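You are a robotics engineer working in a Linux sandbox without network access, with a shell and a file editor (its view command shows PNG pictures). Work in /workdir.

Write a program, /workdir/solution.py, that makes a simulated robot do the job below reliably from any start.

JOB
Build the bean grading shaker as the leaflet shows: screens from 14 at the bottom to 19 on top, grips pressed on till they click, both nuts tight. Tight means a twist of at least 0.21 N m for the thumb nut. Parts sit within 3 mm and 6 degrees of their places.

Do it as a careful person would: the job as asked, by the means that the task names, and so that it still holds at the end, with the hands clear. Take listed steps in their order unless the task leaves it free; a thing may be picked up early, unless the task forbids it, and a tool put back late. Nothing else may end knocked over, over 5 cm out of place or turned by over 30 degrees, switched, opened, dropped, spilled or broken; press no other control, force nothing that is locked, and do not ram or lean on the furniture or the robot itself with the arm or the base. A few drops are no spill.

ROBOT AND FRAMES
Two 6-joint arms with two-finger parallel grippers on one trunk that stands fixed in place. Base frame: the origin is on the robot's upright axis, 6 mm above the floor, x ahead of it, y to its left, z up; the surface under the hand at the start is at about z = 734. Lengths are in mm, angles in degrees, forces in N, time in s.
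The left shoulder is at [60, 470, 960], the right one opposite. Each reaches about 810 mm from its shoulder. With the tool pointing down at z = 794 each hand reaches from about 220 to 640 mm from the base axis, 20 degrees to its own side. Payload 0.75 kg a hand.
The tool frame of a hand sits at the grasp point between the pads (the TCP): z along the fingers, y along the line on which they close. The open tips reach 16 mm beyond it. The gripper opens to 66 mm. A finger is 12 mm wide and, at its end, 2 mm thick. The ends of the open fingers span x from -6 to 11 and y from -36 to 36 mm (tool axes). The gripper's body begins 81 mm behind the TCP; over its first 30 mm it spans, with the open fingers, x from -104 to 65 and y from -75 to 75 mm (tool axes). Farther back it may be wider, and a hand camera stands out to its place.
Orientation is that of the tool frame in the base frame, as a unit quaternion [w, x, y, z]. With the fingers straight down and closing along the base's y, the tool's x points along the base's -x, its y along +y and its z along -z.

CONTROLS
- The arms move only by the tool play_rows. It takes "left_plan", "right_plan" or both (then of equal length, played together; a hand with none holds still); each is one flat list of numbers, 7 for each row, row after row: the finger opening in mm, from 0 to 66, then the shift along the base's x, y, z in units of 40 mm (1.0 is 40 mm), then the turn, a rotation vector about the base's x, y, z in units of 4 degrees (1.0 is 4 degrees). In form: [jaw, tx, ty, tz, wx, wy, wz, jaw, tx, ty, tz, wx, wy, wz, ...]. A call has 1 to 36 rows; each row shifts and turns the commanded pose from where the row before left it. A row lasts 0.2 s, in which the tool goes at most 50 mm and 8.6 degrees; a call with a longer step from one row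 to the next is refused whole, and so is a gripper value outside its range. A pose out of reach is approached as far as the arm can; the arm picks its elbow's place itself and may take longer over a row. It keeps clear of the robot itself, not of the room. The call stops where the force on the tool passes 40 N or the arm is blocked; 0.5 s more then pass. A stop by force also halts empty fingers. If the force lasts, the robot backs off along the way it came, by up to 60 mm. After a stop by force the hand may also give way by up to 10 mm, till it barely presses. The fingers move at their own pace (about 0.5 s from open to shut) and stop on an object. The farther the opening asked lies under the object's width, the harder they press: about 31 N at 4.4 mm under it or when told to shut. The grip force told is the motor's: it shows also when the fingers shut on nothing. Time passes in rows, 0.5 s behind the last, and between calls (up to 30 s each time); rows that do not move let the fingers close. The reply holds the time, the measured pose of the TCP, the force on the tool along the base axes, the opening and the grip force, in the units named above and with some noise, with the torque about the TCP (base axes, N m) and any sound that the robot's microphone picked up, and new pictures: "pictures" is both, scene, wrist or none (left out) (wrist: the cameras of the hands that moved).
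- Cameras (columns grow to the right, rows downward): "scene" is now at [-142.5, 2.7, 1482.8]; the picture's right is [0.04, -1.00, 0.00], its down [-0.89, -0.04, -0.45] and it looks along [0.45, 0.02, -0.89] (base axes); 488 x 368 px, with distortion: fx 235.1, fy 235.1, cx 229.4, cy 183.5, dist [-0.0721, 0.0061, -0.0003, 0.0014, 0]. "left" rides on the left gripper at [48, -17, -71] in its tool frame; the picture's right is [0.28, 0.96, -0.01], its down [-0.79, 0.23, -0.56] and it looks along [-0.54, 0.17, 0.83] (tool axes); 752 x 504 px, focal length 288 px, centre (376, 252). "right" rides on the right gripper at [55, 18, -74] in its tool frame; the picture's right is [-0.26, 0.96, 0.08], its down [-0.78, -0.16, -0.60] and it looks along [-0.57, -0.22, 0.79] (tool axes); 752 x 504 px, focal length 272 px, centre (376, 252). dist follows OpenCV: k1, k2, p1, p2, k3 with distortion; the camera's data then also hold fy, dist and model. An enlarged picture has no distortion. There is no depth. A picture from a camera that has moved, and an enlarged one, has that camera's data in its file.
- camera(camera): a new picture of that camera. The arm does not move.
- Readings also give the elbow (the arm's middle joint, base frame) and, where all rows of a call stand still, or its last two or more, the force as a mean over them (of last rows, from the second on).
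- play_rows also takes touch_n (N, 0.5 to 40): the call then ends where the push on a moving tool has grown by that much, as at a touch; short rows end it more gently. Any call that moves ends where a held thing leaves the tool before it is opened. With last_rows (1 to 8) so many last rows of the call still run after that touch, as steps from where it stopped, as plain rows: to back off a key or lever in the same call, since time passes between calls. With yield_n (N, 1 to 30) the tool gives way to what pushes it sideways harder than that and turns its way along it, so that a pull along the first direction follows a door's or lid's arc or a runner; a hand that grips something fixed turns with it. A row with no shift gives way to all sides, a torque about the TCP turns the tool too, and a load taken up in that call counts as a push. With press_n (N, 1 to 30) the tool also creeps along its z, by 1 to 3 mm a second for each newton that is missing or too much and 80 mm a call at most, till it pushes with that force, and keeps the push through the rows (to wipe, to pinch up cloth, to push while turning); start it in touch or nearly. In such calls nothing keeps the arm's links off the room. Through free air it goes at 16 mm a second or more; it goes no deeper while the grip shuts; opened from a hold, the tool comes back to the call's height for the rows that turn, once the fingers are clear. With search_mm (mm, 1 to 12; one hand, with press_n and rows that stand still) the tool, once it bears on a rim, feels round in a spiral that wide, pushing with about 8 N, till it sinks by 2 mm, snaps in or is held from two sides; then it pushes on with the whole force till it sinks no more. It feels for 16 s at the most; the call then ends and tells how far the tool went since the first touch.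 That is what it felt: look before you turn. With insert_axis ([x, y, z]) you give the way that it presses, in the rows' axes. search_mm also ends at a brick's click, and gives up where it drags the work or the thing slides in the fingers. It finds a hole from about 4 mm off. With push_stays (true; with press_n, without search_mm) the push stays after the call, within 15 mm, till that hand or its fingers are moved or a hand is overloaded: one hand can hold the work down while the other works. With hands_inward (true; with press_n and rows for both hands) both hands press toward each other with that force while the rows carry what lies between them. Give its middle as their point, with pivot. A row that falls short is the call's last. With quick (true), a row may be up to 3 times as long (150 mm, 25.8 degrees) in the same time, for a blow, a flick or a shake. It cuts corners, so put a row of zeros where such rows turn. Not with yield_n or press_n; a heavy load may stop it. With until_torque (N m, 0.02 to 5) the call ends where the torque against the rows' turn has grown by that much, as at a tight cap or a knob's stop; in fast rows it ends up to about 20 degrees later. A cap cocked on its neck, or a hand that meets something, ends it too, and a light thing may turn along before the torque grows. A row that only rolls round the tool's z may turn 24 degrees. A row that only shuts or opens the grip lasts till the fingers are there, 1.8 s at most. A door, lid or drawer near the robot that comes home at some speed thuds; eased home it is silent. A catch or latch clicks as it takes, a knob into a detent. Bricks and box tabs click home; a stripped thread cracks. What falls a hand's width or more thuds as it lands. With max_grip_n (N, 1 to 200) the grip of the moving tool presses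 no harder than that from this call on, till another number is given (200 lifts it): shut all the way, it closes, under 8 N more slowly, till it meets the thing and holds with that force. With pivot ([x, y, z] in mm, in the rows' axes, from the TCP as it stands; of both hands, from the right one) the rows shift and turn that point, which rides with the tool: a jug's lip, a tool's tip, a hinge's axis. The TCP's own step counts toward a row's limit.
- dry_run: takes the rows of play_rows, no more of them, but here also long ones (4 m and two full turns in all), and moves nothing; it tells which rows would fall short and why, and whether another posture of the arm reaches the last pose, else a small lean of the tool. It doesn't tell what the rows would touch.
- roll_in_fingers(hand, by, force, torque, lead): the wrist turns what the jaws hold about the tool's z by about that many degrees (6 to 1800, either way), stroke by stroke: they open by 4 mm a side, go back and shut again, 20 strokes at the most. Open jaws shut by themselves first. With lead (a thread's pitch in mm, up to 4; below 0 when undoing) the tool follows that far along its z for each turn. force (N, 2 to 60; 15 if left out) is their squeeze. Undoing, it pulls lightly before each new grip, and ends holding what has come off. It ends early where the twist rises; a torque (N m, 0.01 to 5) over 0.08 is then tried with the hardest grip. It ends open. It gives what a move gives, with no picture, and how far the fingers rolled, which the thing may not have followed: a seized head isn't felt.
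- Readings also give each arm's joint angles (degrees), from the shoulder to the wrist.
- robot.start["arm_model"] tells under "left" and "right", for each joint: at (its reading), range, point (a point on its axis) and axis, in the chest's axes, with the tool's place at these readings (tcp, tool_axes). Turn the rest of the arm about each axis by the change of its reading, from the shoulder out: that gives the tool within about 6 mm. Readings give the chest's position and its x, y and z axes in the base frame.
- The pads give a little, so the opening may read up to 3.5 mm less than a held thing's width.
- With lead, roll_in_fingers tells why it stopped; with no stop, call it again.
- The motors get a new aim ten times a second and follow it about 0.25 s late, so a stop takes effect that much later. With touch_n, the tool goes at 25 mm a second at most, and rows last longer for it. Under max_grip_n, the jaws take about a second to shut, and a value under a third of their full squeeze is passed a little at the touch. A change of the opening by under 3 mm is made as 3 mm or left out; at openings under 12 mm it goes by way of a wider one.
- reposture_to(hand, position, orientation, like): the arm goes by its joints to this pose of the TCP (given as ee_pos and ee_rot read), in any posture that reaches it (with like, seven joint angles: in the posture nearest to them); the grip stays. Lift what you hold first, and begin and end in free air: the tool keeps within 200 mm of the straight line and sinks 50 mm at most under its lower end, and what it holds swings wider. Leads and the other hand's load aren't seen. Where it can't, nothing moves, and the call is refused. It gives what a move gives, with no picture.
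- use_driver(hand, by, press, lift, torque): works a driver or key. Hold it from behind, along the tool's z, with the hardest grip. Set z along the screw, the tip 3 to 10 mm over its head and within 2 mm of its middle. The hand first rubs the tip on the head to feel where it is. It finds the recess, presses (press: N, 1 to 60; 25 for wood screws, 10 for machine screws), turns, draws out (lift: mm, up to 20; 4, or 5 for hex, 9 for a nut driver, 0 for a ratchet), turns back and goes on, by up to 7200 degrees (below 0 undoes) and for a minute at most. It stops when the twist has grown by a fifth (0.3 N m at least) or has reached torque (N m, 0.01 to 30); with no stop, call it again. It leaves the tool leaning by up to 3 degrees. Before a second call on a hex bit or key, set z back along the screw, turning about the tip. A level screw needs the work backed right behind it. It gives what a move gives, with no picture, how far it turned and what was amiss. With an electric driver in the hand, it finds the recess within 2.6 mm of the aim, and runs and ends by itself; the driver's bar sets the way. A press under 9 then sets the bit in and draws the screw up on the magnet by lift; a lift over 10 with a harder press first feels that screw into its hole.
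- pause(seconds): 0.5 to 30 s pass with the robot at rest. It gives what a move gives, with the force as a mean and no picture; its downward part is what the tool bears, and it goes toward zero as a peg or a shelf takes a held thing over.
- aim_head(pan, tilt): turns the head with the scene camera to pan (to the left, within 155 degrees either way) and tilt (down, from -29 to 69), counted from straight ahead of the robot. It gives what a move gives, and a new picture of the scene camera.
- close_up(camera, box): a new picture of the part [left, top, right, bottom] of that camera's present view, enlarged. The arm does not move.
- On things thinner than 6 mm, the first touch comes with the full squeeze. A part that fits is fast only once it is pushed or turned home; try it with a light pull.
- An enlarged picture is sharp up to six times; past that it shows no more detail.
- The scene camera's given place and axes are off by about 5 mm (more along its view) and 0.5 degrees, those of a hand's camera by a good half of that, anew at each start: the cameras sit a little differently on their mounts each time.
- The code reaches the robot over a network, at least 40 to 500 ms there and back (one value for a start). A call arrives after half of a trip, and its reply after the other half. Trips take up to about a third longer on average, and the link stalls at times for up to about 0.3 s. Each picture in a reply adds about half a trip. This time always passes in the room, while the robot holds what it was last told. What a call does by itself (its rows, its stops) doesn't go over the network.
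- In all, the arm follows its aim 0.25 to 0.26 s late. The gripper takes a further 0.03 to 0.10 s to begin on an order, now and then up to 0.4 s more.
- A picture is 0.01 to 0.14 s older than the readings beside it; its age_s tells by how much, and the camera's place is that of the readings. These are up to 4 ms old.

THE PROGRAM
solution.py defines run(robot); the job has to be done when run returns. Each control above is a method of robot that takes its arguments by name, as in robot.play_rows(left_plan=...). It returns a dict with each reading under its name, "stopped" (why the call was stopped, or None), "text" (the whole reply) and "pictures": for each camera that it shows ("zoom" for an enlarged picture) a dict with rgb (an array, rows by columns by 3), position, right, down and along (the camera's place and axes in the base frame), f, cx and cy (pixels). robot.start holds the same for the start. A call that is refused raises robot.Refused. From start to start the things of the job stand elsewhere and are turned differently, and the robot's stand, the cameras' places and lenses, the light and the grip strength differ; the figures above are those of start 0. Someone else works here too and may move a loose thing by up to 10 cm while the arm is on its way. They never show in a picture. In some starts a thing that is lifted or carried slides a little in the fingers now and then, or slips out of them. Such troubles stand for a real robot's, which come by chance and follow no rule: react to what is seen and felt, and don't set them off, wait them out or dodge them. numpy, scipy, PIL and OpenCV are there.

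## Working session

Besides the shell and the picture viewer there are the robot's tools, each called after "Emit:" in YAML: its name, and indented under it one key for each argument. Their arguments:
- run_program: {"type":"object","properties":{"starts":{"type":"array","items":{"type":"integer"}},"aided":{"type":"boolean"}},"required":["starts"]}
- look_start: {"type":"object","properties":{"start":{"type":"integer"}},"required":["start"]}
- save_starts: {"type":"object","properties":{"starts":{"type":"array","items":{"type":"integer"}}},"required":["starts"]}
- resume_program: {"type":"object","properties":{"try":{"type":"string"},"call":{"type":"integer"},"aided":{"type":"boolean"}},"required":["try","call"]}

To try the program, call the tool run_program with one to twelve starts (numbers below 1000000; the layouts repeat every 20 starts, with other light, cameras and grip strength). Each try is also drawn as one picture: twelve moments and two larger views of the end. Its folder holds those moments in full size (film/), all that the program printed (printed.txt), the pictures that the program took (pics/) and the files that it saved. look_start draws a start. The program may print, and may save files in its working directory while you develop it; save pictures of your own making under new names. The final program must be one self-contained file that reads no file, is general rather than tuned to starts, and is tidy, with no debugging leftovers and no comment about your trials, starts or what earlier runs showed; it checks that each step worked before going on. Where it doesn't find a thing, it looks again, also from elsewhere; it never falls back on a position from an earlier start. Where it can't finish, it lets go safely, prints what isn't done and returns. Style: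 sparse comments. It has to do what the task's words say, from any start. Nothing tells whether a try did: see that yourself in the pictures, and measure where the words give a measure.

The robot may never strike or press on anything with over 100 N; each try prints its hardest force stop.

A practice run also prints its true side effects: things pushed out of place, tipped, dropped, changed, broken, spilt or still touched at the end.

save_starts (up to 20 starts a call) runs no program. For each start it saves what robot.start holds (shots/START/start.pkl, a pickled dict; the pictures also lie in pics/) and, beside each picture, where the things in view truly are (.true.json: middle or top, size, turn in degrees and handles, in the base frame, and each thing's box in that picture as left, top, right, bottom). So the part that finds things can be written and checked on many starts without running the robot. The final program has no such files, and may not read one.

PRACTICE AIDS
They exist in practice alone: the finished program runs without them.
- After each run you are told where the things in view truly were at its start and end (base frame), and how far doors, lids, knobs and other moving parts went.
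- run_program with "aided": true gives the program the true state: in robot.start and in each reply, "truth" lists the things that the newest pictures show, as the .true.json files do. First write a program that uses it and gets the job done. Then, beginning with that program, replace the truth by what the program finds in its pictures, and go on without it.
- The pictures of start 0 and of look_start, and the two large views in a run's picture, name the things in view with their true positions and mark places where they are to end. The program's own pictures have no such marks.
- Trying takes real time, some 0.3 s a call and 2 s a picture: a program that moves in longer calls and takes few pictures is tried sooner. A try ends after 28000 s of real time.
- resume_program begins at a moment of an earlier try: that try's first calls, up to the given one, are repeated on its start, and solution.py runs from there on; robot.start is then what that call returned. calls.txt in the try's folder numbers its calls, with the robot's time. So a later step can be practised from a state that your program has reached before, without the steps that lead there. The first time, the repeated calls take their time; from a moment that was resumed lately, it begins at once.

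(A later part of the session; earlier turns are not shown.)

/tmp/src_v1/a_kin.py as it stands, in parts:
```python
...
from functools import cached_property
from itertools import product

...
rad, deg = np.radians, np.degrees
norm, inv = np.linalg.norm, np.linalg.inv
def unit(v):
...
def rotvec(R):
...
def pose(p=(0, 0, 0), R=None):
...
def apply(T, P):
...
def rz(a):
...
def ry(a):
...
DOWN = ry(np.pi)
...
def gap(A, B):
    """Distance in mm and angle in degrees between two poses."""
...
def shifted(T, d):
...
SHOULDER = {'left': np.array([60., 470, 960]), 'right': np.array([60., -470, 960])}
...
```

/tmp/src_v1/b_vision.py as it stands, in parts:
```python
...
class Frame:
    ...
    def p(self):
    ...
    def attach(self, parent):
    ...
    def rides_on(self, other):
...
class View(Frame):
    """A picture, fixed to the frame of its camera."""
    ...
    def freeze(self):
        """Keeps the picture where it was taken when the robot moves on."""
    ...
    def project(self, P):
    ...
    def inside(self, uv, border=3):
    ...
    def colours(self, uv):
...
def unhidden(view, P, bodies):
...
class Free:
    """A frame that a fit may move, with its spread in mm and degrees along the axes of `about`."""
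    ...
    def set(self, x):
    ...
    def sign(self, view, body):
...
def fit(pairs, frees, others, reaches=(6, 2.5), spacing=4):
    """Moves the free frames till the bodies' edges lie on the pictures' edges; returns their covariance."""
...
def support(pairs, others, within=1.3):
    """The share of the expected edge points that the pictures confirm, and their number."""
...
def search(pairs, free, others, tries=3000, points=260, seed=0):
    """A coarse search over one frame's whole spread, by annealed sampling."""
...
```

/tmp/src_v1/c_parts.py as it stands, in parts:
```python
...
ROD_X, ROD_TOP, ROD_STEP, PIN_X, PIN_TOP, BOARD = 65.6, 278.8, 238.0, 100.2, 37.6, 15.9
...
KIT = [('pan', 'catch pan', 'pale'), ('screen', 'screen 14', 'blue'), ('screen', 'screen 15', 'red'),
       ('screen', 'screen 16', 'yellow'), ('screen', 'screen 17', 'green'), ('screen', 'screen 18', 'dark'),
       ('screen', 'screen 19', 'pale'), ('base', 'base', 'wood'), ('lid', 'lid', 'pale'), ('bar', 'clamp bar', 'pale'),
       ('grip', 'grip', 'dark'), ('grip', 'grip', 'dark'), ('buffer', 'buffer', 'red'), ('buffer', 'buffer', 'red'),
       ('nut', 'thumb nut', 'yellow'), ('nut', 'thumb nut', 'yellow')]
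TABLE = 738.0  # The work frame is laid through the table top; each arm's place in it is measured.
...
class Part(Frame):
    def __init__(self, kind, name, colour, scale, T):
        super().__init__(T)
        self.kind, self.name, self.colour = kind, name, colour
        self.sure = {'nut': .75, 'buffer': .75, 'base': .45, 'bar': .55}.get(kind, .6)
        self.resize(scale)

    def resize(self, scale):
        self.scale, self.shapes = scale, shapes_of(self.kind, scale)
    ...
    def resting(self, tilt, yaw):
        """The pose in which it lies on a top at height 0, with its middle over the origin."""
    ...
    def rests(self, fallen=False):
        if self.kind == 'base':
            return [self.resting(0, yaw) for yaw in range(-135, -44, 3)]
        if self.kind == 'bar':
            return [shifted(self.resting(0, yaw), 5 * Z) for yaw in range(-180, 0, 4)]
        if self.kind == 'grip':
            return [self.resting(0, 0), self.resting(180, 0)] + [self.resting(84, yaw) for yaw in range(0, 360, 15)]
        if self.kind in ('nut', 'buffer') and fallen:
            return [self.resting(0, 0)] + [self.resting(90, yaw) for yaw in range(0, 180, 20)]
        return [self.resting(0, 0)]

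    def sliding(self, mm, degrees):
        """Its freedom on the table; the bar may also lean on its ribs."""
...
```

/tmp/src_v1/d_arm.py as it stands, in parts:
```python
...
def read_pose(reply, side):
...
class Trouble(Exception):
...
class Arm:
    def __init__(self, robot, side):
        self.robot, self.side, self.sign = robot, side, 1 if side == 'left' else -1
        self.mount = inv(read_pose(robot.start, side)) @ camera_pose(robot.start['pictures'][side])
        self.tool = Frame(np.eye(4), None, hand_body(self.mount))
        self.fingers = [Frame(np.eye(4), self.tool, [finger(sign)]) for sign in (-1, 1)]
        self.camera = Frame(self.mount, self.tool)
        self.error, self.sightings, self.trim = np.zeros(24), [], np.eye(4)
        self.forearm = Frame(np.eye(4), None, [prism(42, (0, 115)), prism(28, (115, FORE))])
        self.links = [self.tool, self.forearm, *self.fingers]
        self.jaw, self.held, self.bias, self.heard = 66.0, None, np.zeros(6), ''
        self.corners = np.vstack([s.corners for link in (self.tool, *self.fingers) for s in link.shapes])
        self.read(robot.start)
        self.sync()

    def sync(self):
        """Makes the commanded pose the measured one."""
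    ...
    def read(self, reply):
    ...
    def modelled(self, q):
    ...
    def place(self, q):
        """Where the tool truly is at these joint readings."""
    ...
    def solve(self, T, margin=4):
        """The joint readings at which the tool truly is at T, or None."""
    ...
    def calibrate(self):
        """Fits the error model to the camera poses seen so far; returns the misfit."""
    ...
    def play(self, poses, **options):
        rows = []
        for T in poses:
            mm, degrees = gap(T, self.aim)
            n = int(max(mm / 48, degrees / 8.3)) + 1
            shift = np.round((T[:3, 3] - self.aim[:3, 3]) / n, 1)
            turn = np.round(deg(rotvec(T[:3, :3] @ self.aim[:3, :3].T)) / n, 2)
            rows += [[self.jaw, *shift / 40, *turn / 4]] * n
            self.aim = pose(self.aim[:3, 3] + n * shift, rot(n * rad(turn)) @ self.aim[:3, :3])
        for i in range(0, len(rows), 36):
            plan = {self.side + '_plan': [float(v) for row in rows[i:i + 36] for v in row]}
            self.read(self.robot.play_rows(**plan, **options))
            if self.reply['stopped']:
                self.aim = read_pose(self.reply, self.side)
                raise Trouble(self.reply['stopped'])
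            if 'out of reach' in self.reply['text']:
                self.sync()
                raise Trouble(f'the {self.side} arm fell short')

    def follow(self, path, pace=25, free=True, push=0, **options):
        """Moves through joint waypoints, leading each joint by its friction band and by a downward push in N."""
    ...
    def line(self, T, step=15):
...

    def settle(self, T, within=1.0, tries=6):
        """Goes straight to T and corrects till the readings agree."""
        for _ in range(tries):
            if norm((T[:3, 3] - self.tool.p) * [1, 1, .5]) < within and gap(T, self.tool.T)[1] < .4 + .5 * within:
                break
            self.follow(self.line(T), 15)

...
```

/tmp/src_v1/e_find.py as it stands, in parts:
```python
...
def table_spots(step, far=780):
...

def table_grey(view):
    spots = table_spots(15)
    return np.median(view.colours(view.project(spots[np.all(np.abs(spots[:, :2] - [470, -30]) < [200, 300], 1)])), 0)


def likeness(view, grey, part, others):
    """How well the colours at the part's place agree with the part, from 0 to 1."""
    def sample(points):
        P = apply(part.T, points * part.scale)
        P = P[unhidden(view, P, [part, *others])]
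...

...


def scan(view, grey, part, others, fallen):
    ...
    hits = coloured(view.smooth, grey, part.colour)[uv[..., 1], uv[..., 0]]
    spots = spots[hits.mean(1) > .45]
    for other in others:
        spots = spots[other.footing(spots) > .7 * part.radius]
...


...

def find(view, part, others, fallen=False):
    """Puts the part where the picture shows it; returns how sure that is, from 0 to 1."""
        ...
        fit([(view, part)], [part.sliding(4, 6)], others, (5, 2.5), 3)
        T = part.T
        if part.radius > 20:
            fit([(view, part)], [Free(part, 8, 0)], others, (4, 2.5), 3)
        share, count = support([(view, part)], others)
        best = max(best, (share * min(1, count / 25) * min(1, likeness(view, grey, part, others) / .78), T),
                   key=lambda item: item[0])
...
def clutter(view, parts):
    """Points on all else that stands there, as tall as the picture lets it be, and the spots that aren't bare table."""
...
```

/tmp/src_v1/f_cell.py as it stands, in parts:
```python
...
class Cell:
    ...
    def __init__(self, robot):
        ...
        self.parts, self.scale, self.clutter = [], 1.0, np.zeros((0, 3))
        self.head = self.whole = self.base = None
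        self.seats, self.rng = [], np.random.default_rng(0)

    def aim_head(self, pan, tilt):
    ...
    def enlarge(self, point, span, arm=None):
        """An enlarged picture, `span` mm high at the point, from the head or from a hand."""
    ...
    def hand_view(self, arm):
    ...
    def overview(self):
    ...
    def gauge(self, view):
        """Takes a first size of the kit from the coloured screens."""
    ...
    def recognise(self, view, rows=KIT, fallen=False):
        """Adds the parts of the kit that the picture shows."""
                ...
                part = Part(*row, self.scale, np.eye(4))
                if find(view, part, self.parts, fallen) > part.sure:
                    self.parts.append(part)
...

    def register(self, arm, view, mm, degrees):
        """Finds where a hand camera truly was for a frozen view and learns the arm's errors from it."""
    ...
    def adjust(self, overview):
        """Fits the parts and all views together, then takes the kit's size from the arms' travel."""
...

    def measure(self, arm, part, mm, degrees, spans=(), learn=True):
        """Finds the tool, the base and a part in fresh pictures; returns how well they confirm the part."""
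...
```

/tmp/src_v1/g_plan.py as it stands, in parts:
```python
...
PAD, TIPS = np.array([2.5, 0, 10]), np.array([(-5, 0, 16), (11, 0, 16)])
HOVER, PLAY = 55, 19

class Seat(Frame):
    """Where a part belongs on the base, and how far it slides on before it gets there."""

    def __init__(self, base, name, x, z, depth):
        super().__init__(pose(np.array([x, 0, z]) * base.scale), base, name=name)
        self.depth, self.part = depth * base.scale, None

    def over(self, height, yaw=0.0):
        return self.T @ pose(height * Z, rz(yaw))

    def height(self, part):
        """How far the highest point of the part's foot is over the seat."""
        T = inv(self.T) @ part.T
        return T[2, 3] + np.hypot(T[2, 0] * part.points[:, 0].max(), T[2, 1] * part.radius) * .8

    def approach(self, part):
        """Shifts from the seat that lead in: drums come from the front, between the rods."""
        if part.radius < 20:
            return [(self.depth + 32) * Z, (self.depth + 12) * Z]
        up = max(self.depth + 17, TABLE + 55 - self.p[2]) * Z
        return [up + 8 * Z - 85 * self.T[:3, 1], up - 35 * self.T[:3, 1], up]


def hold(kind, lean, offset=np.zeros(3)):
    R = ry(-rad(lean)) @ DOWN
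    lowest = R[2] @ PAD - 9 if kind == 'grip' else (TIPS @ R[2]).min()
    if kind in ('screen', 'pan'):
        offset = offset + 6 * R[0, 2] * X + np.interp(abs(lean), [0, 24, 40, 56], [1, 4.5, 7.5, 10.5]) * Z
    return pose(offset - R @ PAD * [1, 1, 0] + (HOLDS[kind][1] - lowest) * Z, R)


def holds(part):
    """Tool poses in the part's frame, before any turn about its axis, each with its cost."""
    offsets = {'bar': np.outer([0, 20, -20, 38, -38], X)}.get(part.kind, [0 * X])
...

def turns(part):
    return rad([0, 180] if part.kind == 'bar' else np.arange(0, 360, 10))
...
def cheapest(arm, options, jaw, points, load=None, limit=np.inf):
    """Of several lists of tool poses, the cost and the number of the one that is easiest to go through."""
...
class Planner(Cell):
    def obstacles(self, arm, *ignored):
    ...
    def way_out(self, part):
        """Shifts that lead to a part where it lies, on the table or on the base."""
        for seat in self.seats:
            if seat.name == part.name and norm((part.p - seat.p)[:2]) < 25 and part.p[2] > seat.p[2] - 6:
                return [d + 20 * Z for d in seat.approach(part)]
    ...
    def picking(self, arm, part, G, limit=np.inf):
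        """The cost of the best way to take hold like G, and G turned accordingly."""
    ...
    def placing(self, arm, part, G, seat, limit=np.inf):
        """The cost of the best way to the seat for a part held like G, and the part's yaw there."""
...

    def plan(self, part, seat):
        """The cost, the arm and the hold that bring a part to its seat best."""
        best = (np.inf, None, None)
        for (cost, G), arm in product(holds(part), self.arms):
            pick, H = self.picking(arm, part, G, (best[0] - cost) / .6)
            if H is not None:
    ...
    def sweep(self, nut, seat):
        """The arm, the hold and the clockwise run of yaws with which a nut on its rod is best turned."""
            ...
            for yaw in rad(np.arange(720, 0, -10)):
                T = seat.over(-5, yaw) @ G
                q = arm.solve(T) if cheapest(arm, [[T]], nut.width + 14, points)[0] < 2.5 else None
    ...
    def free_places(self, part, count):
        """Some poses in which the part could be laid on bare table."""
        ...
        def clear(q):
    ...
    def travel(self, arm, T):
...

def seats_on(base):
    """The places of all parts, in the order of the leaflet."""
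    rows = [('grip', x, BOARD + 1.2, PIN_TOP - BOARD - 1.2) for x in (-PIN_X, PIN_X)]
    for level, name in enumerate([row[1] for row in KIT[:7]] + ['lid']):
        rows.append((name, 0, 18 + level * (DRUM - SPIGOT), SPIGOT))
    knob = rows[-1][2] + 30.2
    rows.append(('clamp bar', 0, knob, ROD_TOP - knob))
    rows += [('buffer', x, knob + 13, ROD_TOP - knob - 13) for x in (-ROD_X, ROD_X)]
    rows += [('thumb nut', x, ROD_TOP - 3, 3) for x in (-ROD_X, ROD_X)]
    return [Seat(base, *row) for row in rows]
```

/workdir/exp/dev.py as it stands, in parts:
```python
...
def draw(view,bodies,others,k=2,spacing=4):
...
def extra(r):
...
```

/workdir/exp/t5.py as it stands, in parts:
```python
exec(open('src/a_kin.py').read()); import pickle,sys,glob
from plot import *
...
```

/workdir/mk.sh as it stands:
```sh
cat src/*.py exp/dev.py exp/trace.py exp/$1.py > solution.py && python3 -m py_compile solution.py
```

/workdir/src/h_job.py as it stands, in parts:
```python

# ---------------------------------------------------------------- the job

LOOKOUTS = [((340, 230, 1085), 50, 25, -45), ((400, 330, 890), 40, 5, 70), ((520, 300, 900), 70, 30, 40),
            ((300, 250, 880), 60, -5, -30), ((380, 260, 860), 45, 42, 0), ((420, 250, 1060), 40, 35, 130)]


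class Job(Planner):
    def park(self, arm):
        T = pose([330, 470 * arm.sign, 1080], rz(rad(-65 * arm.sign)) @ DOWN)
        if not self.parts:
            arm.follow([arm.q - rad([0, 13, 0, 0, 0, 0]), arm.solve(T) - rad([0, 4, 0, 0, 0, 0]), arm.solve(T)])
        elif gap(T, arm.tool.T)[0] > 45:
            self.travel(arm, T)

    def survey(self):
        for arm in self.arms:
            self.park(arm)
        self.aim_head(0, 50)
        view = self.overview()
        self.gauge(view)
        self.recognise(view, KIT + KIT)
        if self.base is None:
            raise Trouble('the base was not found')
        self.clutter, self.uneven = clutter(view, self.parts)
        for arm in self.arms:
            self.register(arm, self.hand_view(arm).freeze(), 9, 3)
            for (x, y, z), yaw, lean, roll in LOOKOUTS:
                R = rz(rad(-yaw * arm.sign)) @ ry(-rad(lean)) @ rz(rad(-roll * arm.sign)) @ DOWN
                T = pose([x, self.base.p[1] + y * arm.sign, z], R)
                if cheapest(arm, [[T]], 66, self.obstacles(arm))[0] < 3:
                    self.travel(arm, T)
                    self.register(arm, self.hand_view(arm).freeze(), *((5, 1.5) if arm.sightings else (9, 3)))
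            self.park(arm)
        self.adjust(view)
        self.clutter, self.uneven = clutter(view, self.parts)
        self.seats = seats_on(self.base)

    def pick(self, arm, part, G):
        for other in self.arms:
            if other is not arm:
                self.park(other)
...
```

```bash
cd /workdir && python3 - <<'E'
def sub(path,*pairs):
    s=open(path).read()
    for a,b in zip(pairs[::2],pairs[1::2]):
        assert s.count(a)==1,(path,a,s.count(a))
        s=s.replace(a,b)
    open(path,'w').write(s)
open('exp/ed.py','w').write('''def sub(path,*pairs):
    s=open(path).read()
    for a,b in zip(pairs[::2],pairs[1::2]):
        assert s.count(a)==1,(path,a,s.count(a))
        s=s.replace(a,b)
    open(path,'w').write(s)
def between(path,a,b,new):
    s=open(path).read(); i=s.index(a); j=s.index(b,i) if b else len(s)
    open(path,'w').write(s[:i]+new+s[j:])
''')
exec(open('exp/ed.py').read())
sub('src/c_parts.py',
"""        self.resize(scale)

""","""        self.squeeze = 5 if kind == 'buffer' else 200  # A hard grip pinches the rubber's bore shut.
        self.resize(scale)

""",
"""            return [shifted(self.resting(0, yaw), 5 * Z) for yaw in range(-180, 0, 4)]""",
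"""            return [shifted(self.resting(0, yaw), (3 if fallen else 5) * Z) for yaw in range(-180, 0, 4)]""")
sub('src/d_arm.py',
"""            if self.reply['stopped']:
                self.aim = read_pose(self.reply, self.side)
                raise Trouble(self.reply['stopped'])
            if 'out of reach' in self.reply['text']:
                self.sync()
                raise Trouble(f'the {self.side} arm fell short')
""","""            fault = self.reply['stopped'] or ('out of reach' in self.reply['text'] and f'the {self.side} arm fell short')
            if fault:
                self.sync()
                raise Trouble(fault)
""")
between('src/d_arm.py',"    def settle(",None,'''    def settle(self, T, within=1.0, tries=4):
        """Goes straight to T and corrects till the readings agree."""
        for _ in range(tries):
            if norm((T[:3, 3] - self.tool.p) * [1, 1, .4]) < within and gap(T, self.tool.T)[1] < .4 + .5 * within:
                break
            self.follow(self.line(T), 15)

    def lower(self, T, start, end):
        """Goes down from `start` to `end` mm over T in short steps; returns whether the tool kept up."""
        for height in [*np.arange(start, end + 1, -9), end]:
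            self.follow(self.line(shifted(T, height * Z)), 5, False)
            if self.tool.p[2] - T[2, 3] > height + 4:
                return False
        return True

    def leave(self, shifts):
        """Goes through these shifts from where the tool is, as far as the arm reaches."""
        T = self.tool.T
        for shift in shifts:
            path = list(takewhile(lambda q: q is not None, self.line(shifted(T, shift))))
            if path:
                self.follow(path, 15)

    def grip(self, opening, squeeze=200):
        self.jaw = float(np.clip(opening, 0, 66))
        self.play([self.aim] * (2 if squeeze > 30 else 10), max_grip_n=squeeze)

    def has(self, part):
        return self.jaw == 0 and max(.7, part.width - 4.5) < self.width < part.width + 3
''')
sub('src/a_kin.py',"from itertools import product","from itertools import product, takewhile")
between('src/e_find.py',"def table_grey(","def likeness(",'''def table_grey(view):
    spots = table_spots(15)
    spots = spots[np.all(np.abs(spots[:, :2] - [470, -30]) < [200, 300], 1)]
    seen = unhidden(view, spots, [])
    return np.median(view.colours(view.project(spots[seen] if seen.any() else spots)), 0)


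''')
sub('src/e_find.py',
"    spots = spots[hits.mean(1) > .45]\n","    spots = spots[(hits.mean(1) > .45) & view.inside(view.project(spots))]\n",
"def find(view, part, others, fallen=False):","def find(view, part, others, fallen=False, foreign=lambda part: False):",
"""        T = part.T
        if part.radius > 20:
""","""        T = part.T
        if foreign(part):
            continue
        if part.radius > 20:
""")
sub('src/f_cell.py',
"        self.head = self.whole = self.base = None\n","        self.head = self.whole = self.base = self.first = self.uneven = None\n",
"find(view, part, self.parts, fallen) >","find(view, part, self.parts, fallen, self.foreign) >",
"""    def register(self""",'''    def foreign(self, part):
        """Whether this is a look-alike that has lain there from the start."""
        if self.first is None:
            return False
        view, places = self.first
        return (cdist([part.middle], places).min() > 15 and support([(view, part)], [], 1.8)[0] > .6
                and likeness(view, table_grey(view), part, []) > .3)

    def register(self''')
between('src/f_cell.py',"    def measure(",None,'''    def locate(self, views, part, mm, degrees, frees=()):
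        """Fits a part, the base and further frames to the views; returns how well the part shows, and the covariance."""
        own, free = [(view, part) for view in views], Free(part, mm, degrees, pose(part.middle))
        frees, best = [*frees, free, self.base.sliding(1.5, .7)], (-1,)
        first = [f.x for f in frees]
        for seed in range(3):
            for f, x in zip(frees, first):
                f.set(x)
            if seed:
                search(own, free, self.parts, seed=seed)
            covariance = fit(list(product(views, self.parts)), frees, self.parts, (5 if seed else 11, 4, 2.5))
            share, count = support(own, self.parts, 1.8)
            best = max(best, (share * (count > 20), [f.x for f in frees], covariance), key=lambda item: item[0])
            if best[0] > .8:
                break
        for f, x in zip(frees, best[1]):
            f.set(x)
        return best[0], best[2]

    def measure(self, arm, part, mm, degrees, spans=(), learn=True):
        """Finds the tool, the base and a part in fresh pictures; returns how well they confirm the part."""
        hand = self.hand_view(arm)
        views = [hand] + [self.enlarge(part.middle, span, camera) for span, camera in zip(spans, (None, arm))]
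        fixed = [(hand, p) for p in self.parts if p is not part]
        tool = Free(arm.tool, 2, .5, arm.camera.T)
        if support(fixed, self.parts, 3)[0] < .65:
            tool = Free(arm.tool, 4, 1.5, arm.camera.T)
            search(fixed, tool, self.parts)
        fit(fixed, [tool], self.parts, (6, 3), 6)
        share, covariance = self.locate(views, part, mm, degrees, [tool])
        seen = arm.tool.T
        if learn and support(fixed, self.parts)[0] > .6:
            arm.sightings.append((arm.q, Frame(arm.camera.T), covariance[:6, :6]))
            camera, load = arm.camera.T, part.T
            arm.calibrate()
            seen = arm.tool.T = camera @ inv(arm.camera.local)
            part.T = load
        arm.trim = seen @ inv(arm.modelled(arm.q))
        steady, count = support(list(product(views, self.shaker())), self.parts, 2.5)
        if spans and count > 60 and steady < .5:
            raise Trouble('the base is not where it was')
        return share

    def shaker(self):
        return [p for p in self.parts if p.rides_on(self.base)]

    def shows(self, view, part):
        """Whether the picture confirms the part or, where it is mostly hidden, cannot deny it."""
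        share, count = support([(view, part)], self.parts, 1.8)
        hidden = count <= .5 * support([(view, part)], [])[1]
        return hidden or (share > .6 and likeness(view, table_grey(view), part, self.parts) > .3)

    def follow_base(self, view):
        pairs, first = [(view, p) for p in self.shaker()], self.base.T
        best = (support(pairs, self.parts, 1.8)[0], first)
        for seed in range(6):
            if best[0] < .65:
                self.base.T = first
                search(pairs, self.base.sliding(10 + 12 * seed, 4 + 4 * seed), self.parts, 8000, seed=seed)
                fit(pairs, [self.base.sliding(5, 3)], self.parts)
                best = max(best, (support(pairs, self.parts, 1.8)[0], self.base.T), key=lambda item: item[0])
        self.base.T = best[1]

    def review(self):
        """Looks at the whole table again and finds what has moved or fallen."""
        view = self.overview()
        self.follow_base(view)
        lost = [p for p in self.parts if not p.rides_on(self.base) and not self.shows(view, p)]
        self.parts = [p for p in self.parts if p not in lost]
        self.recognise(view, KIT, True)
        for part in lost:
            if part.kind in ('screen', 'pan', 'lid', 'bar') and all(p.name != part.name for p in self.parts):
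                part.T = pose([*part.p[:2], TABLE + 10], part.T[:3, :3])
                self.parts.append(part)
                if self.locate([view], part, [25, 25, 6], [12, 12, 20])[0] < .7 or not self.shows(view, part):
                    self.parts.remove(part)
''')
between('src/g_plan.py',"class Seat(","def hold(",'''class Seat(Frame):
    """Where a part belongs on the base, and how far it slides on before it gets there."""

    def __init__(self, base, name, x, z, top):
        super().__init__(pose(np.array([x, 0, z]) * base.scale), base, name=name)
        self.depth, self.part, self.fast = (top - z) * base.scale, None, name not in ('grip', 'thumb nut')

    def over(self, height, yaw=0.0):
        return self.T @ pose(height * Z, rz(yaw))

    def offset(self, part):
        return (part.p - self.p) * [1, 1, 0]

    def height(self, part):
        """How far the highest point of the part's foot is over the seat."""
        T = inv(self.T) @ part.T
        return T[2, 3] + np.hypot(T[2, 0] * part.points[:, 0].max(), T[2, 1] * part.radius) * .8

    def near(self, part):
        return self.name == part.name and norm(self.offset(part)) < 25 and part.p[2] > self.p[2] - 6

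    def bears(self, part):
        return self.near(part) and norm(self.offset(part)) < 3.5 and self.height(part) < self.depth - 2.5

    def approach(self, part):
        """Shifts from the seat that lead in: drums come from the front, between the rods."""
        if part.radius < 20:
            return [(self.depth + 32) * Z, (self.depth + 12) * Z]
        up = max(self.depth + 17, TABLE + 55 - self.p[2]) * Z
        return [up + 8 * Z - 85 * self.T[:3, 1], up - 35 * self.T[:3, 1], up]


''')
sub('src/g_plan.py',
"            if seat.name == part.name and norm((part.p - seat.p)[:2]) < 25 and part.p[2] > seat.p[2] - 6:","            if seat.near(part):",
"T = seat.over(-5, yaw) @ G","T = seat.over(4, yaw) @ G",
"""def turns(part):""",'''def pokes(part):
    """Tool poses with the shut fingertips on the part's top, each with its cost."""
    leans = [(lean, ry(-rad(lean)) @ DOWN) for lean in (0, 20, -20, 32, -32, 44, -44, 52, -52, 60)]
    return [(lean ** 2 / 1000, pose(part.height * Z - R @ [4 + 5 * np.sign(lean), 0, 16], R)) for lean, R in leans]


def turns(part):''',
"""    def plan(self, part, seat):
        \"\"\"The cost, the arm and the hold that bring a part to its seat best.\"\"\"
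        best = (np.inf, None, None)
        for (cost, G), arm in product(holds(part), self.arms):
""","""    def plan(self, part, seat, variety=0):
        \"\"\"The cost, the arm and the hold that bring a part to its seat best.\"\"\"
        best = (np.inf, None, None)
        for (cost, G), arm in product(holds(part), self.arms):
            cost += self.rng.uniform(0, variety)
""")
between('src/g_plan.py',"def seats_on(",None,'''def seats_on(base):
    """The places of all parts, in the order of the leaflet."""
    stack = [row[1] for row in KIT[:7]] + ['lid']
    rows = [('grip', x, BOARD + .8, PIN_TOP) for x in (-PIN_X, PIN_X)]
    rows += [(name, 0, 17.4 + 27 * level, 25 + 27 * level) for level, name in enumerate(stack)]
    rows += [('clamp bar', 0, ROD_STEP, ROD_TOP)]
    rows += [(name, x, z, ROD_TOP) for name, z in (('buffer', 251.6), ('thumb nut', 267.1)) for x in (-ROD_X, ROD_X)]
    return [Seat(base, *row) for row in rows]
''')
open('src/h_job.py','w').write('''

# ---------------------------------------------------------------- the job

LOOKOUTS = [((340, 230, 1085), 50, 25, -45), ((400, 330, 890), 40, 5, 70), ((520, 300, 900), 70, 30, 40),
            ((300, 250, 880), 60, -5, -30), ((380, 260, 860), 45, 42, 0), ((420, 250, 1060), 40, 35, 130)]
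TIGHT = .21 + .08  # N m, with the friction of the wrist that shows in the reading


class Job(Planner):
    def park(self, but=None):
        for arm in self.arms:
            T = pose([330, 470 * arm.sign, 1080], rz(rad(-65 * arm.sign)) @ DOWN)
            if self.head is None:
                arm.follow([arm.q - rad([0, 13, 0, 0, 0, 0]), arm.solve(T) - rad([0, 4, 0, 0, 0, 0]), arm.solve(T)])
            elif arm is not but and gap(T, arm.tool.T)[0] > 45:
                self.travel(arm, T)

    def reach(self, arm, T, jaw):
        self.park(arm)
        arm.jaw = jaw
        self.travel(arm, T)

    def survey(self):
        """Finds the parts, and learns the errors of both arms from their cameras."""
        self.park()
        for pan, tilt in ((0, 50), (-7, 53), (3, 48)):
            self.aim_head(pan, tilt)
            self.parts, self.base, view = [], None, self.overview()
            self.gauge(view)
            self.recognise(view, KIT + KIT)
            if len(self.parts) == len(KIT):
                break
        if self.base is None:
            raise Trouble('the base was not found')
        self.clutter, self.uneven = clutter(view, self.parts)
        for arm in self.arms:
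            self.register(arm, self.hand_view(arm).freeze(), 9, 3)
            for (x, y, z), yaw, lean, roll in LOOKOUTS:
                R = rz(rad(-yaw * arm.sign)) @ ry(-rad(lean)) @ rz(rad(-roll * arm.sign)) @ DOWN
                T = pose([x, self.base.p[1] + y * arm.sign, z], R)
                if cheapest(arm, [[T]], 66, self.obstacles(arm))[0] < 3:
                    with suppress(Trouble):
                        self.travel(arm, T)
                        self.register(arm, self.hand_view(arm).freeze(), *((5, 1.5) if arm.sightings else (9, 3)))
            self.park()
        self.adjust(view)
        self.recognise(view, KIT, True)
        self.clutter, self.uneven = clutter(view, self.parts)
        self.first, self.seats = (view, [p.middle for p in self.parts]), seats_on(self.base)

    def loose(self, seat):
        """The part for a seat; where the head does not see one, the hands look behind and beside the shaker."""
        away = unit((self.base.p - self.head.p) * [1, 1, 0])
        spots = self.base.p + np.array([130 * away, 250 * away, -110 * away, 250 * Y, -250 * Y])
        for spot, arm in product(spots, self.arms):
            found = [p for p in self.parts if p.name == seat.name and all(s.part is not p for s in self.seats)]
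            if found:
                return min(found, key=lambda p: (not seat.near(p), p.p[1] * np.sign(seat.local[0, 3])))
            turned = [rz(rad(yaw)) @ ry(rad(lean)) @ DOWN for yaw in range(0, 360, 20) for lean in (-35, -20, 20, 35)]
            options = [[pose(spot - R @ [-20, 0, 200], R)] for R in turned]
            i = cheapest(arm, options, 66, self.obstacles(arm), None, 3)[1]
            if i is not None:
                self.reach(arm, options[i][0], 66)
                self.recognise(self.hand_view(arm), KIT, True)
        raise Trouble(f'the {seat.name} was not found')

    def pick(self, arm, part, G):
        way, lean = self.way_out(part), 4 * (part.kind == 'bar')
        self.reach(arm, shifted(part.T @ G, way[0]), part.width + PLAY)
        for shift in (way[-1], 30 * Z):
            arm.settle(shifted(part.T @ G, shift), 3)
            if (self.measure(arm, part, [4, 4, lean], [lean, lean, 8]) < .8
                    and self.measure(arm, part, 5, 6, (2 * part.radius + 110,), False) < .65):
                raise Trouble(f'the {part.name} is not where it was')
        T = part.T @ G
        T = shifted(T, max(0, TABLE + 2 - apply(T, TIPS)[:, 2].min()) * Z)
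        arm.settle(shifted(T, 28 * Z), 2)
        if not arm.lower(T, 16, 6):
            raise Trouble(f'the way to the {part.name} is blocked')
        arm.settle(T, 1.2, 3)
        arm.grip(0, part.squeeze)
        if not arm.has(part):
            arm.grip(part.width + PLAY)
            raise Trouble(f'the {part.name} is not between the fingers')
        part.attach(arm.tool)
        arm.held = part
        arm.leave(way[::-1])
        self.check_hold(arm)

    def check_hold(self, arm, spans=(), learn=True):
        """Finds how the part lies in the fingers now."""
        part, local = arm.held, arm.held.local
        if self.measure(arm, part, 3, [5, 5, 3], spans, learn) < .65:
            part.local = local
            if self.measure(arm, part, 6, 10, (2 * part.radius + 110,), False) < .5:
                part.local = local
                raise Trouble(f'the {part.name} has shifted in the hand')

    def let_go(self, arm, way):
        part, arm.held = arm.held, None
        part.attach(None)
        arm.grip(part.width + 14)
        arm.leave(way[::-1])

    def lay_down(self, arm, T):
        part = arm.held
        G, rest = inv(part.local), part.T
        part.T = T
        H = self.picking(arm, part, G)[1]
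        part.T = rest
        if H is None:
            raise Trouble(f'the {part.name} cannot be laid down there')
        self.travel(arm, shifted(T @ H, HOVER * Z))
        with suppress(Trouble):
            self.check_hold(arm)
        T = T @ H @ inv(G)
        arm.settle(shifted(T, 14 * Z) @ inv(part.local), 2)
        arm.lower(T @ inv(part.local), 6, -1.5)
        self.let_go(arm, [HOVER * Z])
        part.T = T

    def insert(self, arm, part, seat):
        yaw = self.placing(arm, part, inv(part.local), seat)[1]
        if yaw is None:
            raise Trouble(f'the {part.name} cannot be brought to its place as it is held')

        def goal(shift, turn=0):
            return shifted(seat.over(0, yaw - turn), shift) @ inv(part.local)

        way, below = seat.approach(part), self.seats[self.seats.index(seat) - 1]
        mouth = .7 * below.offset(below.part) if part.kind in ('screen', 'lid') else 0
        spans = (2 * part.radius + 110,) + (70,) * (part.kind in ('nut', 'buffer'))
        self.travel(arm, goal(way[0]))
        self.check_hold(arm, spans[:1])
        arm.follow(arm.line(goal(way[-1])), 15)
        for attempt in range(6):
            arm.settle(goal(mouth + (seat.depth + 7) * Z), 1.5)
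            self.check_hold(arm, spans)
            aim = mouth + self.rng.normal(size=3) * [.2, .2, 0] * max(0, attempt - 1)
            arm.settle(goal(aim + (seat.depth + 3) * Z), .7)
            arm.lower(goal(aim), seat.depth - 5, seat.depth - 8 if part.kind == 'nut' else -3)
            self.check_hold(arm, spans, False)
            if seat.bears(part) and seat.height(part) < (3 if seat.fast else 12):
                break
        else:
            raise Trouble(f'the {part.name} does not go on')
        if part.radius > 20 and norm(seat.offset(part)) > 1.2:
            arm.follow(arm.line(shifted(arm.tool.T, -seat.offset(part) - Z)), 5, False)
        if part.kind == 'nut':
            path = [arm.solve(goal(seat.height(part) * Z, turn), -3) for turn in rad(np.arange(10, 51, 10))]
            with suppress(Trouble):
                arm.follow(path, 25, False, 3)
        self.let_go(arm, [d + 12 * Z for d in way] if part.radius > 20 else [38 * Z])

    def press(self, grip, seat):
        """Presses on a grip with the shut fingers, harder and harder, till it clicks."""
        ways = [(cost, *self.placing(arm, grip, G, seat), arm, G) for (cost, G), arm in product(pokes(grip), self.arms)]
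        _, _, yaw, arm, G = min(ways, key=lambda way: way[0] + way[1])
        if yaw is None:
            raise Trouble('the grip cannot be reached')
        self.reach(arm, seat.over(25, yaw) @ G, 0)
        arm.settle(seat.over(12, yaw) @ G, 2)
        if self.measure(arm, grip, [1, 1, 3], [2, 2, 0], (140,)) < .5:
            raise Trouble('the grip is not on its pin')
        T = seat.over(max(0, seat.height(grip) - 1), yaw) @ G
        arm.settle(shifted(T, 6 * Z), 1.5)
        for push in (0, 5, 10, 15, 20, 24, 28, 32):
            arm.follow(arm.line(T), 5, False, push)
            if self.clicked():
                break
            T[2, 3] = min(T[2, 3], arm.tool.p[2])
        arm.leave([35 * Z])

    def clicked(self):
        return any(sound in arm.heard for arm in self.arms for sound in ('snap', 'click'))

    def screw(self, nut, seat):
        """Runs a nut down stroke by stroke; once it sinks no more, turns on slowly till the wrist feels it tight."""
        arm, G, yaws = self.sweep(nut, seat)
        jaw, last, feeling = nut.width + 13, np.inf, False

        def at(yaw, up=0.0):
            return seat.over(nut.p[2] - seat.p[2] + up, yaw) @ G

        self.reach(arm, at(yaws[0], 30), jaw)
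        self.measure(arm, nut, [.5, .5, 2], [1, 1, 0], (130,))
        for _ in range(int(rad(4000) / (yaws[0] - yaws[-1] + .1))):
            arm.settle(at(yaws[0]), 1.5)
            nut.T = seat.over(nut.p[2] - seat.p[2])
            if self.measure(arm, nut, [.3, .3, 1], [.5, .5, 0], learn=False) < .5:
                raise Trouble('the thumb nut is not on its rod')
            feeling, last = feeling or last - nut.p[2] < .06 * (yaws[0] - yaws[-1]), nut.p[2]
            arm.settle(at(yaws[0]), 1, 2)
            arm.grip(0)
            if not arm.has(nut):
                raise Trouble('the thumb nut is not between the fingers')
            steps, twists = np.arange(yaws[0], yaws[-1], -rad(5)) - rad(5), []
            for stretch in steps[:, None] if feeling else [steps]:
                arm.follow([arm.solve(at(yaw, -.3), -3) for yaw in stretch], 36, False, 2)
                twists.append(arm.moment @ arm.tool.T[:3, 2] / arm.tool.T[2, 2])
                if len(twists) > 8 and max(twists) > TIGHT and seat.height(nut) < 3:
                    seat.fast = True
                    break
            arm.grip(jaw)
            if seat.fast:
                break
            feeling = max(twists) > .22
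            arm.follow([arm.solve(at(yaw), -3) for yaw in yaws[::-1]], 36)
        arm.leave([35 * Z])

    def bring(self, part, seat, attempt):
        if seat.fast or not seat.bears(part):
            cost, arm, G = self.plan(part, seat, attempt)
            relay = self.relay(part, seat, min(cost, 30) - 2.5) if cost > 5 + attempt / 2 else None
            if relay:
                self.pick(relay[0], part, relay[1])
                self.lay_down(relay[0], relay[2])
                self.measure(relay[0], part, [6, 6, 0], [0, 0, 12])
                cost, arm, G = self.plan(part, seat)
            if arm is None:
                raise Trouble(f'the {part.name} cannot be reached')
            self.pick(arm, part, G)
            for each in self.arms:
                each.heard = ''
            self.insert(arm, part, seat)
        if part.kind == 'grip' and not self.clicked():
            part.attach(self.base)
            self.press(part, seat)
        if part.kind == 'nut':
            part.attach(self.base)
            self.screw(part, seat)

    def withdraw(self):
        """Lays down what is still held and brings both hands clear."""
        for arm in self.arms:
            part = arm.held
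            if part and arm.has(part):
                arm.leave(self.way_out(part)[::-1])
                for T in sorted(self.free_places(part, 80), key=lambda T: gap(T, part.T)[0]):
                    if arm.held and arm.has(part):
                        with suppress(Trouble):
                            self.lay_down(arm, T)
            if arm.held and not arm.has(part):
                part.attach(None)
                arm.held = None
            if not arm.held and arm.tool.p[2] < 1040:
                arm.grip(max(arm.jaw, arm.width + 14 * (arm.jaw == 0)))
                arm.leave([35 * Z])
        self.park()

    def sits(self, part, seat):
        """Whether the head sees the part home in its seat."""
        if not seat.near(part):
            return False
        mm = 2.5 if part.radius > 20 else .6
        part.T = seat.over(np.clip(part.p[2] - seat.p[2], 0, seat.depth))
        view = self.enlarge(part.middle, 2 * part.points[:, 0].max() + 110)
        if self.locate([view], part, [mm, mm, 2 + seat.depth / 5], [2.5, 2.5, 0])[0] < .55:
            part.T = shifted(part.T, 60 * Z)
        return seat.height(part) < 2.5 and norm(seat.offset(part)) < 2.6

    def mount(self, seat):
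        fault = 'it does not sit right'
        for attempt in range(8):
            part = None
            try:
                part = self.loose(seat)
                self.bring(part, seat, attempt)
                self.park()
            except (Trouble, self.robot.Refused, ValueError) as trouble:
                fault = trouble
                self.get_clear()
            seat.fast |= seat.name == 'grip' and self.clicked()
            if part:
                part.attach(self.base)
                if self.sits(part, seat) and seat.fast:
                    seat.part = part
                else:
                    part.attach(None)
            self.review()
            if seat.part:
                return
        raise Trouble(f'the {seat.name} could not be mounted: {fault}')

    def get_clear(self):
        for _ in range(3):
            with suppress(Trouble):
                self.withdraw()
                if not any(arm.held for arm in self.arms):
                    return
        raise Trouble('the hands could not be brought clear')


def run(robot):
    job = Job(robot)
    try:
        job.survey()
        for seat in job.seats:
            job.mount(seat)
        print('The shaker is built.')
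    except (Trouble, robot.Refused, ValueError) as trouble:
        with suppress(Trouble, robot.Refused, ValueError):
            job.get_clear()
        missing = ', '.join(seat.name for seat in job.seats if not seat.part) or 'all parts'
        print(f'Stopped: {trouble}. Not mounted: {missing}.')
''')
E
```

```text
(no output)
```

```bash
cd /workdir && python3 - <<'E'
exec(open('exp/ed.py').read())
sub('src/d_arm.py',
"""        self.read(robot.start)
        self.sync()
""","""        self.home = pose([330, 470 * self.sign, 1080], rz(rad(-65 * self.sign)) @ DOWN)
        self.read(robot.start)
        self.sync()

    @property
    def parked(self):
        return gap(self.home, self.tool.T)[0] < 45
""")
sub('src/h_job.py',
"""            T = pose([330, 470 * arm.sign, 1080], rz(rad(-65 * arm.sign)) @ DOWN)
            if self.head is None:
                arm.follow([arm.q - rad([0, 13, 0, 0, 0, 0]), arm.solve(T) - rad([0, 4, 0, 0, 0, 0]), arm.solve(T)])
            elif arm is not but and gap(T, arm.tool.T)[0] > 45:
                self.travel(arm, T)
""","""            if self.head is None:
                home = arm.solve(arm.home)
                arm.follow([arm.q - rad([0, 13, 0, 0, 0, 0]), home - rad([0, 4, 0, 0, 0, 0]), home])
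            elif arm is not but and not arm.parked:
                self.travel(arm, arm.home)
""",
"(3 if seat.fast else 12)","(12 if part.kind in FASTENED else 3)",
"        if seat.fast or not seat.bears(part):","        if not (part.kind in FASTENED and seat.bears(part)):",
"""            for each in self.arms:
                each.heard = ''
            self.insert""","            self.insert",
"""        for push in (0, 5, 10, 15, 20, 24, 28, 32):
            arm.follow(arm.line(T), 5, False, push)
            if self.clicked():
                break
            T[2, 3] = min(T[2, 3], arm.tool.p[2])
""","""        sunk = 0
        for push in (0, 5, 10, 15, 20, 24, 28, 32):
            arm.follow(arm.line(shifted(T, -sunk * Z)), 5, False, push)
            sunk = max(0, T[2, 3] - arm.tool.p[2])
            if self.clicked() or sunk > 9:
                break
""",
"""            if part and arm.has(part):
                arm.leave(""","""            if part and arm.has(part) and not any(seat.bears(part) for seat in self.seats):
                arm.leave(""",
"""            if arm.held and not arm.has(part):
                part.attach(None)
                arm.held = None
            if not arm.held and arm.tool.p[2] < 1040:
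""","""            elif part:
                part.attach(None)
                arm.held = None
            if not arm.held and not arm.parked:
""",
"""        if self.locate([view], part, [mm, mm, 2 + seat.depth / 5], [2.5, 2.5, 0])[0] < .55:
            part.T = shifted(part.T, 60 * Z)
        return seat.height(part) < 2.5 and""","""        self.locate([view], part, [mm, mm, 2 + seat.depth / 5], [2.5, 2.5, 0])
        return self.shows(view, part) and seat.height(part) < 2.5 and""",
"""        fault = 'it does not sit right'
""","""        fault = 'it does not sit right'
        for arm in self.arms:
            arm.heard = ''
""",
"""            seat.fast |= seat.name == 'grip' and self.clicked()
            if part:
                part.attach(self.base)
                if self.sits(part, seat) and seat.fast:
                    seat.part = part
""","""            if part:
                part.attach(self.base)
                if seat.tight or (part.kind == 'grip' and self.clicked()):
                    seat.part, part.T = part, seat.T
                elif self.sits(part, seat) and part.kind not in FASTENED:
                    seat.part = part
""",
"seat.fast = True","seat.tight = True","if seat.fast:","if seat.tight:",
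"TIGHT = ","FASTENED = ('grip', 'nut')\nTIGHT = ")
sub('src/g_plan.py',"self.depth, self.part, self.fast = (top - z) * base.scale, None, name not in ('grip', 'thumb nut')","self.depth, self.part, self.tight = (top - z) * base.scale, None, False")
open('exp/trace.py','w').write('''
import builtins
LOG=open('log.txt','w'); BRIEF=[]
def log(*a): builtins.print(*a,file=LOG,flush=True)
def f1(v,n=1): return ('['+' '.join(f'{x:.{n}f}' for x in np.ravel(v))+']').replace('-0.0 ','0 ').replace('0.0 ','0 ') if n!=1 else '['+' '.join('0' if abs(x)<.05 else f'{x:.1f}' for x in np.ravel(v))+']'
TRUTH=[]
def true(name,p):
    ts=sorted([t for t in TRUTH if name in t['name']],key=lambda t:norm(np.array(t['centre'])-p))
    return f"{f1(ts[0]['centre'],0)} yaw {ts[0]['yaw']} tilt {ts[0]['tilt']}" if ts else '?'
class Spy:
    def __init__(s,r,n=0): s.r=r; s.n=n; s.start=r.start; s.Refused=r.Refused; s.t=0; s.pics=0
    def __getattr__(s,k):
        if k.startswith('__'): raise AttributeError(k)
        def f(**kw):
            try: out=getattr(s.r,k)(**kw)
            except s.Refused as e: log('REFUSED',k,e); raise
            s.n+=1; s.t=out.get('time',s.t); s.pics+=len(out.get('pictures',()))
            if out.get('truth') and out.get('pictures'): TRUTH[:]=out['truth']
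            e=[l for l in extra(out) if not l.startswith(('Picture','picture','done','Done','ok'))] if k not in('camera','close_up') else []
            if e: log(f'#{s.n} NOTE {k}',[x[:70] for x in e],*([[out.get(a+b) for b in ('_gripper_width','_ee_pos')] for a in SHOULDER if a+'_plan' in kw] if out['stopped'] else []))
            return out
        return f
J=[None]; T00=time.time(); VIEWS=[]
def wrap_(cls,name,after=None,before=None):
    old=getattr(cls,name)
    def new(self,*a,**k):
        if before: before(self,*a,**k)
        out=old(self,*a,**k)
        if after: after(self,out,*a,**k)
        return out
    setattr(cls,name,new)
def stamp(): return f'#{J[0].robot.n}'
def rel(A,B): return f1(B[:3,3]-A[:3,3])+f1(deg(rotvec(B[:3,:3]@A[:3,:3].T)))
def t_init(s,*a):
    Exception.__init__(s,*a); log(stamp(),'TROUBLE',str(a[0])[:70],'<'+'<'.join([f.name for f in traceback.extract_stack()[::-1] if f.name not in('new','t_init')][:5]))
Trouble.__init__=t_init
def gc0(c):
    import sys
    if not isinstance(sys.exc_info()[1],Trouble): log('TROUBLE ERROR',traceback.format_exc())
wrap_(Job,'get_clear',None,gc0)
wrap_(Cell,'__init__',None,lambda c,r:(J.__setitem__(0,c),setattr(c,'robot',r)))
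wrap_(Cell,'hand_view',lambda c,v,*a,**k:VIEWS.append(v)); wrap_(Cell,'enlarge',lambda c,v,*a,**k:VIEWS.append(v))
PRE={}
def at_seat(c,part):
    seats=[s for s in c.seats if s.name==part.name and norm((s.p-part.p)[:2])<30]
    return ['SEAT',f1(part.p-seats[0].p),f1(deg(part.T[:2,2]))] if seats else []
def dump(c,part,arm=None):
    ims=[cv2.resize(draw(v,c.parts,c.parts,1,6),(int(v.size[0]*504/v.size[1]),504)) for v in VIEWS]
    if not ims: return
    cv2.imwrite(f'o{c.robot.n:04d}.jpg',np.hstack(ims),[1,90])
    pickle.dump(dict(scale=c.scale,pre=PRE,parts=[(p.kind,p.name,p.colour,p.T) for p in c.parts],i=c.parts.index(part),links=[(l.T,[s.corners for s in l.shapes]) for l in c.links],side=arm and arm.side,q=arm and arm.q,
        views=[(cv2.imencode('.png',v.rgb)[1],v.f,v.centre,v.T) for v in VIEWS]),open(f'o{c.robot.n:04d}.pkl','wb'))
def m0(c,arm,part,*a,**k): VIEWS.clear(); PRE.update(tool=arm.tool.T,part=part.local,base=c.base.T,world=[(p.kind,p.name,p.colour,p.T) for p in c.parts])
def m1(c,out,arm,part,*a,**k):
    P0=PRE['part'] if part.parent is None else part.parent.T@PRE['part']
    log(stamp(),f'see {out:.2f} tool',rel(PRE['tool'],arm.tool.T),'part',rel(P0,part.T),'base',f1((c.base.p-PRE['base'][:3,3])[:2]),*at_seat(c,part),true('nut',part.middle) if part.kind=='nut' and TRUTH else '')
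    if out<.9 or len(VIEWS)>1: dump(c,part,arm)
wrap_(Cell,'measure',m1,m0)
def si1(c,out,part,seat):
    log(stamp(),'SITS',out,*at_seat(c,part),[round(support([(v,part)],c.parts,1.8)[0],2).item() for v in VIEWS if support([(v,part)],c.parts,1.8)[1]],true('',part.middle)); dump(c,part)
wrap_(Job,'sits',si1,lambda *a:VIEWS.clear())
wrap_(Cell,'overview',lambda c,v:PRE.update(ov=None) or OV.__setitem__(0,v)); OV=[None]
def r1(c,out):
    new=[(p.name,f1(p.p,0),round(deg(np.arccos(p.T[2,2].clip(-1,1))))) for p in c.parts if p not in RV]; gone=[p.name for p in RV if p not in c.parts]; VIEWS.clear()
    if new or gone or norm(c.base.p-PRE['b'])>1:
        log(stamp(),'REVIEW gone',gone,'new',new,'base',f1(c.base.p-PRE['b'])); cv2.imwrite(f'r{c.robot.n:04d}.jpg',draw(OV[0],c.parts,c.parts,1,5),[1,92])
RV=[]
wrap_(Cell,'review',r1,lambda c:(RV.__setitem__(slice(None),c.parts),PRE.update(b=c.base.p)))
def f_after(a,out,path,pace=25,free=True,push=0,**k):
    if not free: log(stamp(),' push',push,'miss',rel(a.place(path[-1]),a.tool.T),'F',f1(a.force,0),f't6 {a.moment@a.tool.T[:3,2]/a.tool.T[2,2]:.2f}','w',a.width)
wrap_(Arm,'follow',f_after)
def s0(a,*x,**k): PRE['n']=a.robot.n
def s1(a,out,T,within=1,*x,**k):
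    if within<1.3 and a.robot.n>PRE['n']: log(stamp(),' settle',a.robot.n-PRE['n'],rel(T,a.tool.T),'q',f1(deg(a.q),0),f'b {abs(deg(a.bias)).max():.1f}')
wrap_(Arm,'settle',s1,s0)
wrap_(Arm,'grip',lambda a,o,w,*k: w==0 and log(stamp(),' shut',a.width,a.reply[a.side+'_finger_force']))
def lean_of(G): return f'{deg(np.arccos(-G[2,2]))*np.sign(-G[2,0]):.0f}'
wrap_(Job,'pick',None,lambda c,a,p,G,*x:log(stamp(),'PICK',f1(p.p[:2],0),a.side[0],lean_of(G)))
wrap_(Planner,'sweep',lambda c,o,*a:log(stamp(),'SWEEP',o[0].side[0],lean_of(o[1]),len(o[2])))
def save(c,seat):
    log(stamp(),'STEP',c.seats.index(seat),seat.name,f'(t{c.robot.t:.0f} w{time.time()-T00:.0f} pics {c.robot.pics} base {f1(c.base.p[:2])})')
    v=c.first[0]
    pickle.dump(dict(n=c.robot.n,scale=c.scale,parts=[(p.kind,p.name,p.colour,p.T,p.parent is not None) for p in c.parts],seats=[c.parts.index(s.part) if s.part else -1 for s in c.seats],head=c.head.T,whole=dict(c.whole),clutter=(c.clutter,c.uneven),
        first=(cv2.imencode('.jpg',v.rgb,[1,97])[1],v.f,v.centre,c.first[1]),
        arms=[dict(aim=a.aim,error=a.error,jaw=a.jaw,bias=a.bias,mount=a.mount,reply={k:v for k,v in a.reply.items() if k!='pictures'},sightings=[(q,v.T,C) for q,v,C in a.sightings]) for a in c.arms],start=dict(c.robot.start)),open(f'step{c.seats.index(seat)}.pkl','wb'))
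wrap_(Job,'mount',None,save)
def restore(robot,path):
    d=pickle.load(open(path,'rb'))
    class Fake:
        start=d['start']; Refused=KeyError
        def reposture_to(s,**k): return s.start
    c=Job(Fake()); c.robot=Spy(robot or Fake(),d['n']); c.robot.start=d['start']; c.scale=d['scale']; c.head=Frame(d['head']); c.whole=d['whole']; c.clutter,c.uneven=d['clutter']
    c.parts=[Part(k,n,col,c.scale,T) for k,n,col,T,_ in d['parts']]; c.base=[p for p in c.parts if p.kind=='base'][0]; c.seats=seats_on(c.base)
    if 'first' in d:
        im,f,ce,pl=d['first']; c.first=(View(dict(rgb=cv2.imdecode(im,1),f=f,cx=ce[0]+.5,cy=ce[1]+.5),c.head),pl)
    for s,i in zip(c.seats,d['seats']):
        if i>=0: s.part=c.parts[i]; s.part.attach(c.base)
    for a,e in zip(c.arms,d['arms']):
        a.robot=c.robot; a.aim,a.error,a.jaw,a.bias=e['aim'],e['error'],e['jaw'],e['bias']; a.sightings=[(q,Frame(T),C) for q,T,C in e['sightings']]; a.calibrate(); a.read(e['reply'])
    return c
def sv1(c,out):
    log(stamp(),'SURVEY',len(c.parts),f'scale {c.scale:.4f}',[len(a.sightings) for a in c.arms]); cv2.imwrite('survey.jpg',draw(c.first[0],c.parts,c.parts,1,5),[1,92])
wrap_(Job,'survey',sv1)
''')
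open('exp/full.py','w').write('''_run=run
def run(robot):
    _run(Spy(robot)); c=J[0]
    log(stamp(),'END',sum(bool(s.part) for s in c.seats),f'(t{c.robot.t:.0f} w{time.time()-T00:.0f})')
    if c.base: cv2.imwrite('end.jpg',c.enlarge(c.base.middle,330).rgb[...,::-1])
''')
open('exp/sum.sh','w').write('''for d in "$@"; do echo "== $d"; grep -E "STEP|TROUBLE|PICK|NOTE|REFUSED|REVIEW|SITS False|SWEEP|SURVEY|END|Error" $d/log.txt | grep -v "heard: snap" | sed -E 's/^(#[0-9]+) STEP ([0-9]+).*/|\\2\\1/; s/^#[0-9]+ PICK \\[[^]]*\\] //; s/NOTE play_rows //' | cut -c1-170 | tr '\\n' ' '; echo; done
''')
E
sh mk.sh full; df -h /workdir | tail -1; du -sh runs
```

```text
/dev/vda        252G  3.7G   78G   5% /
1.9G	runs
```

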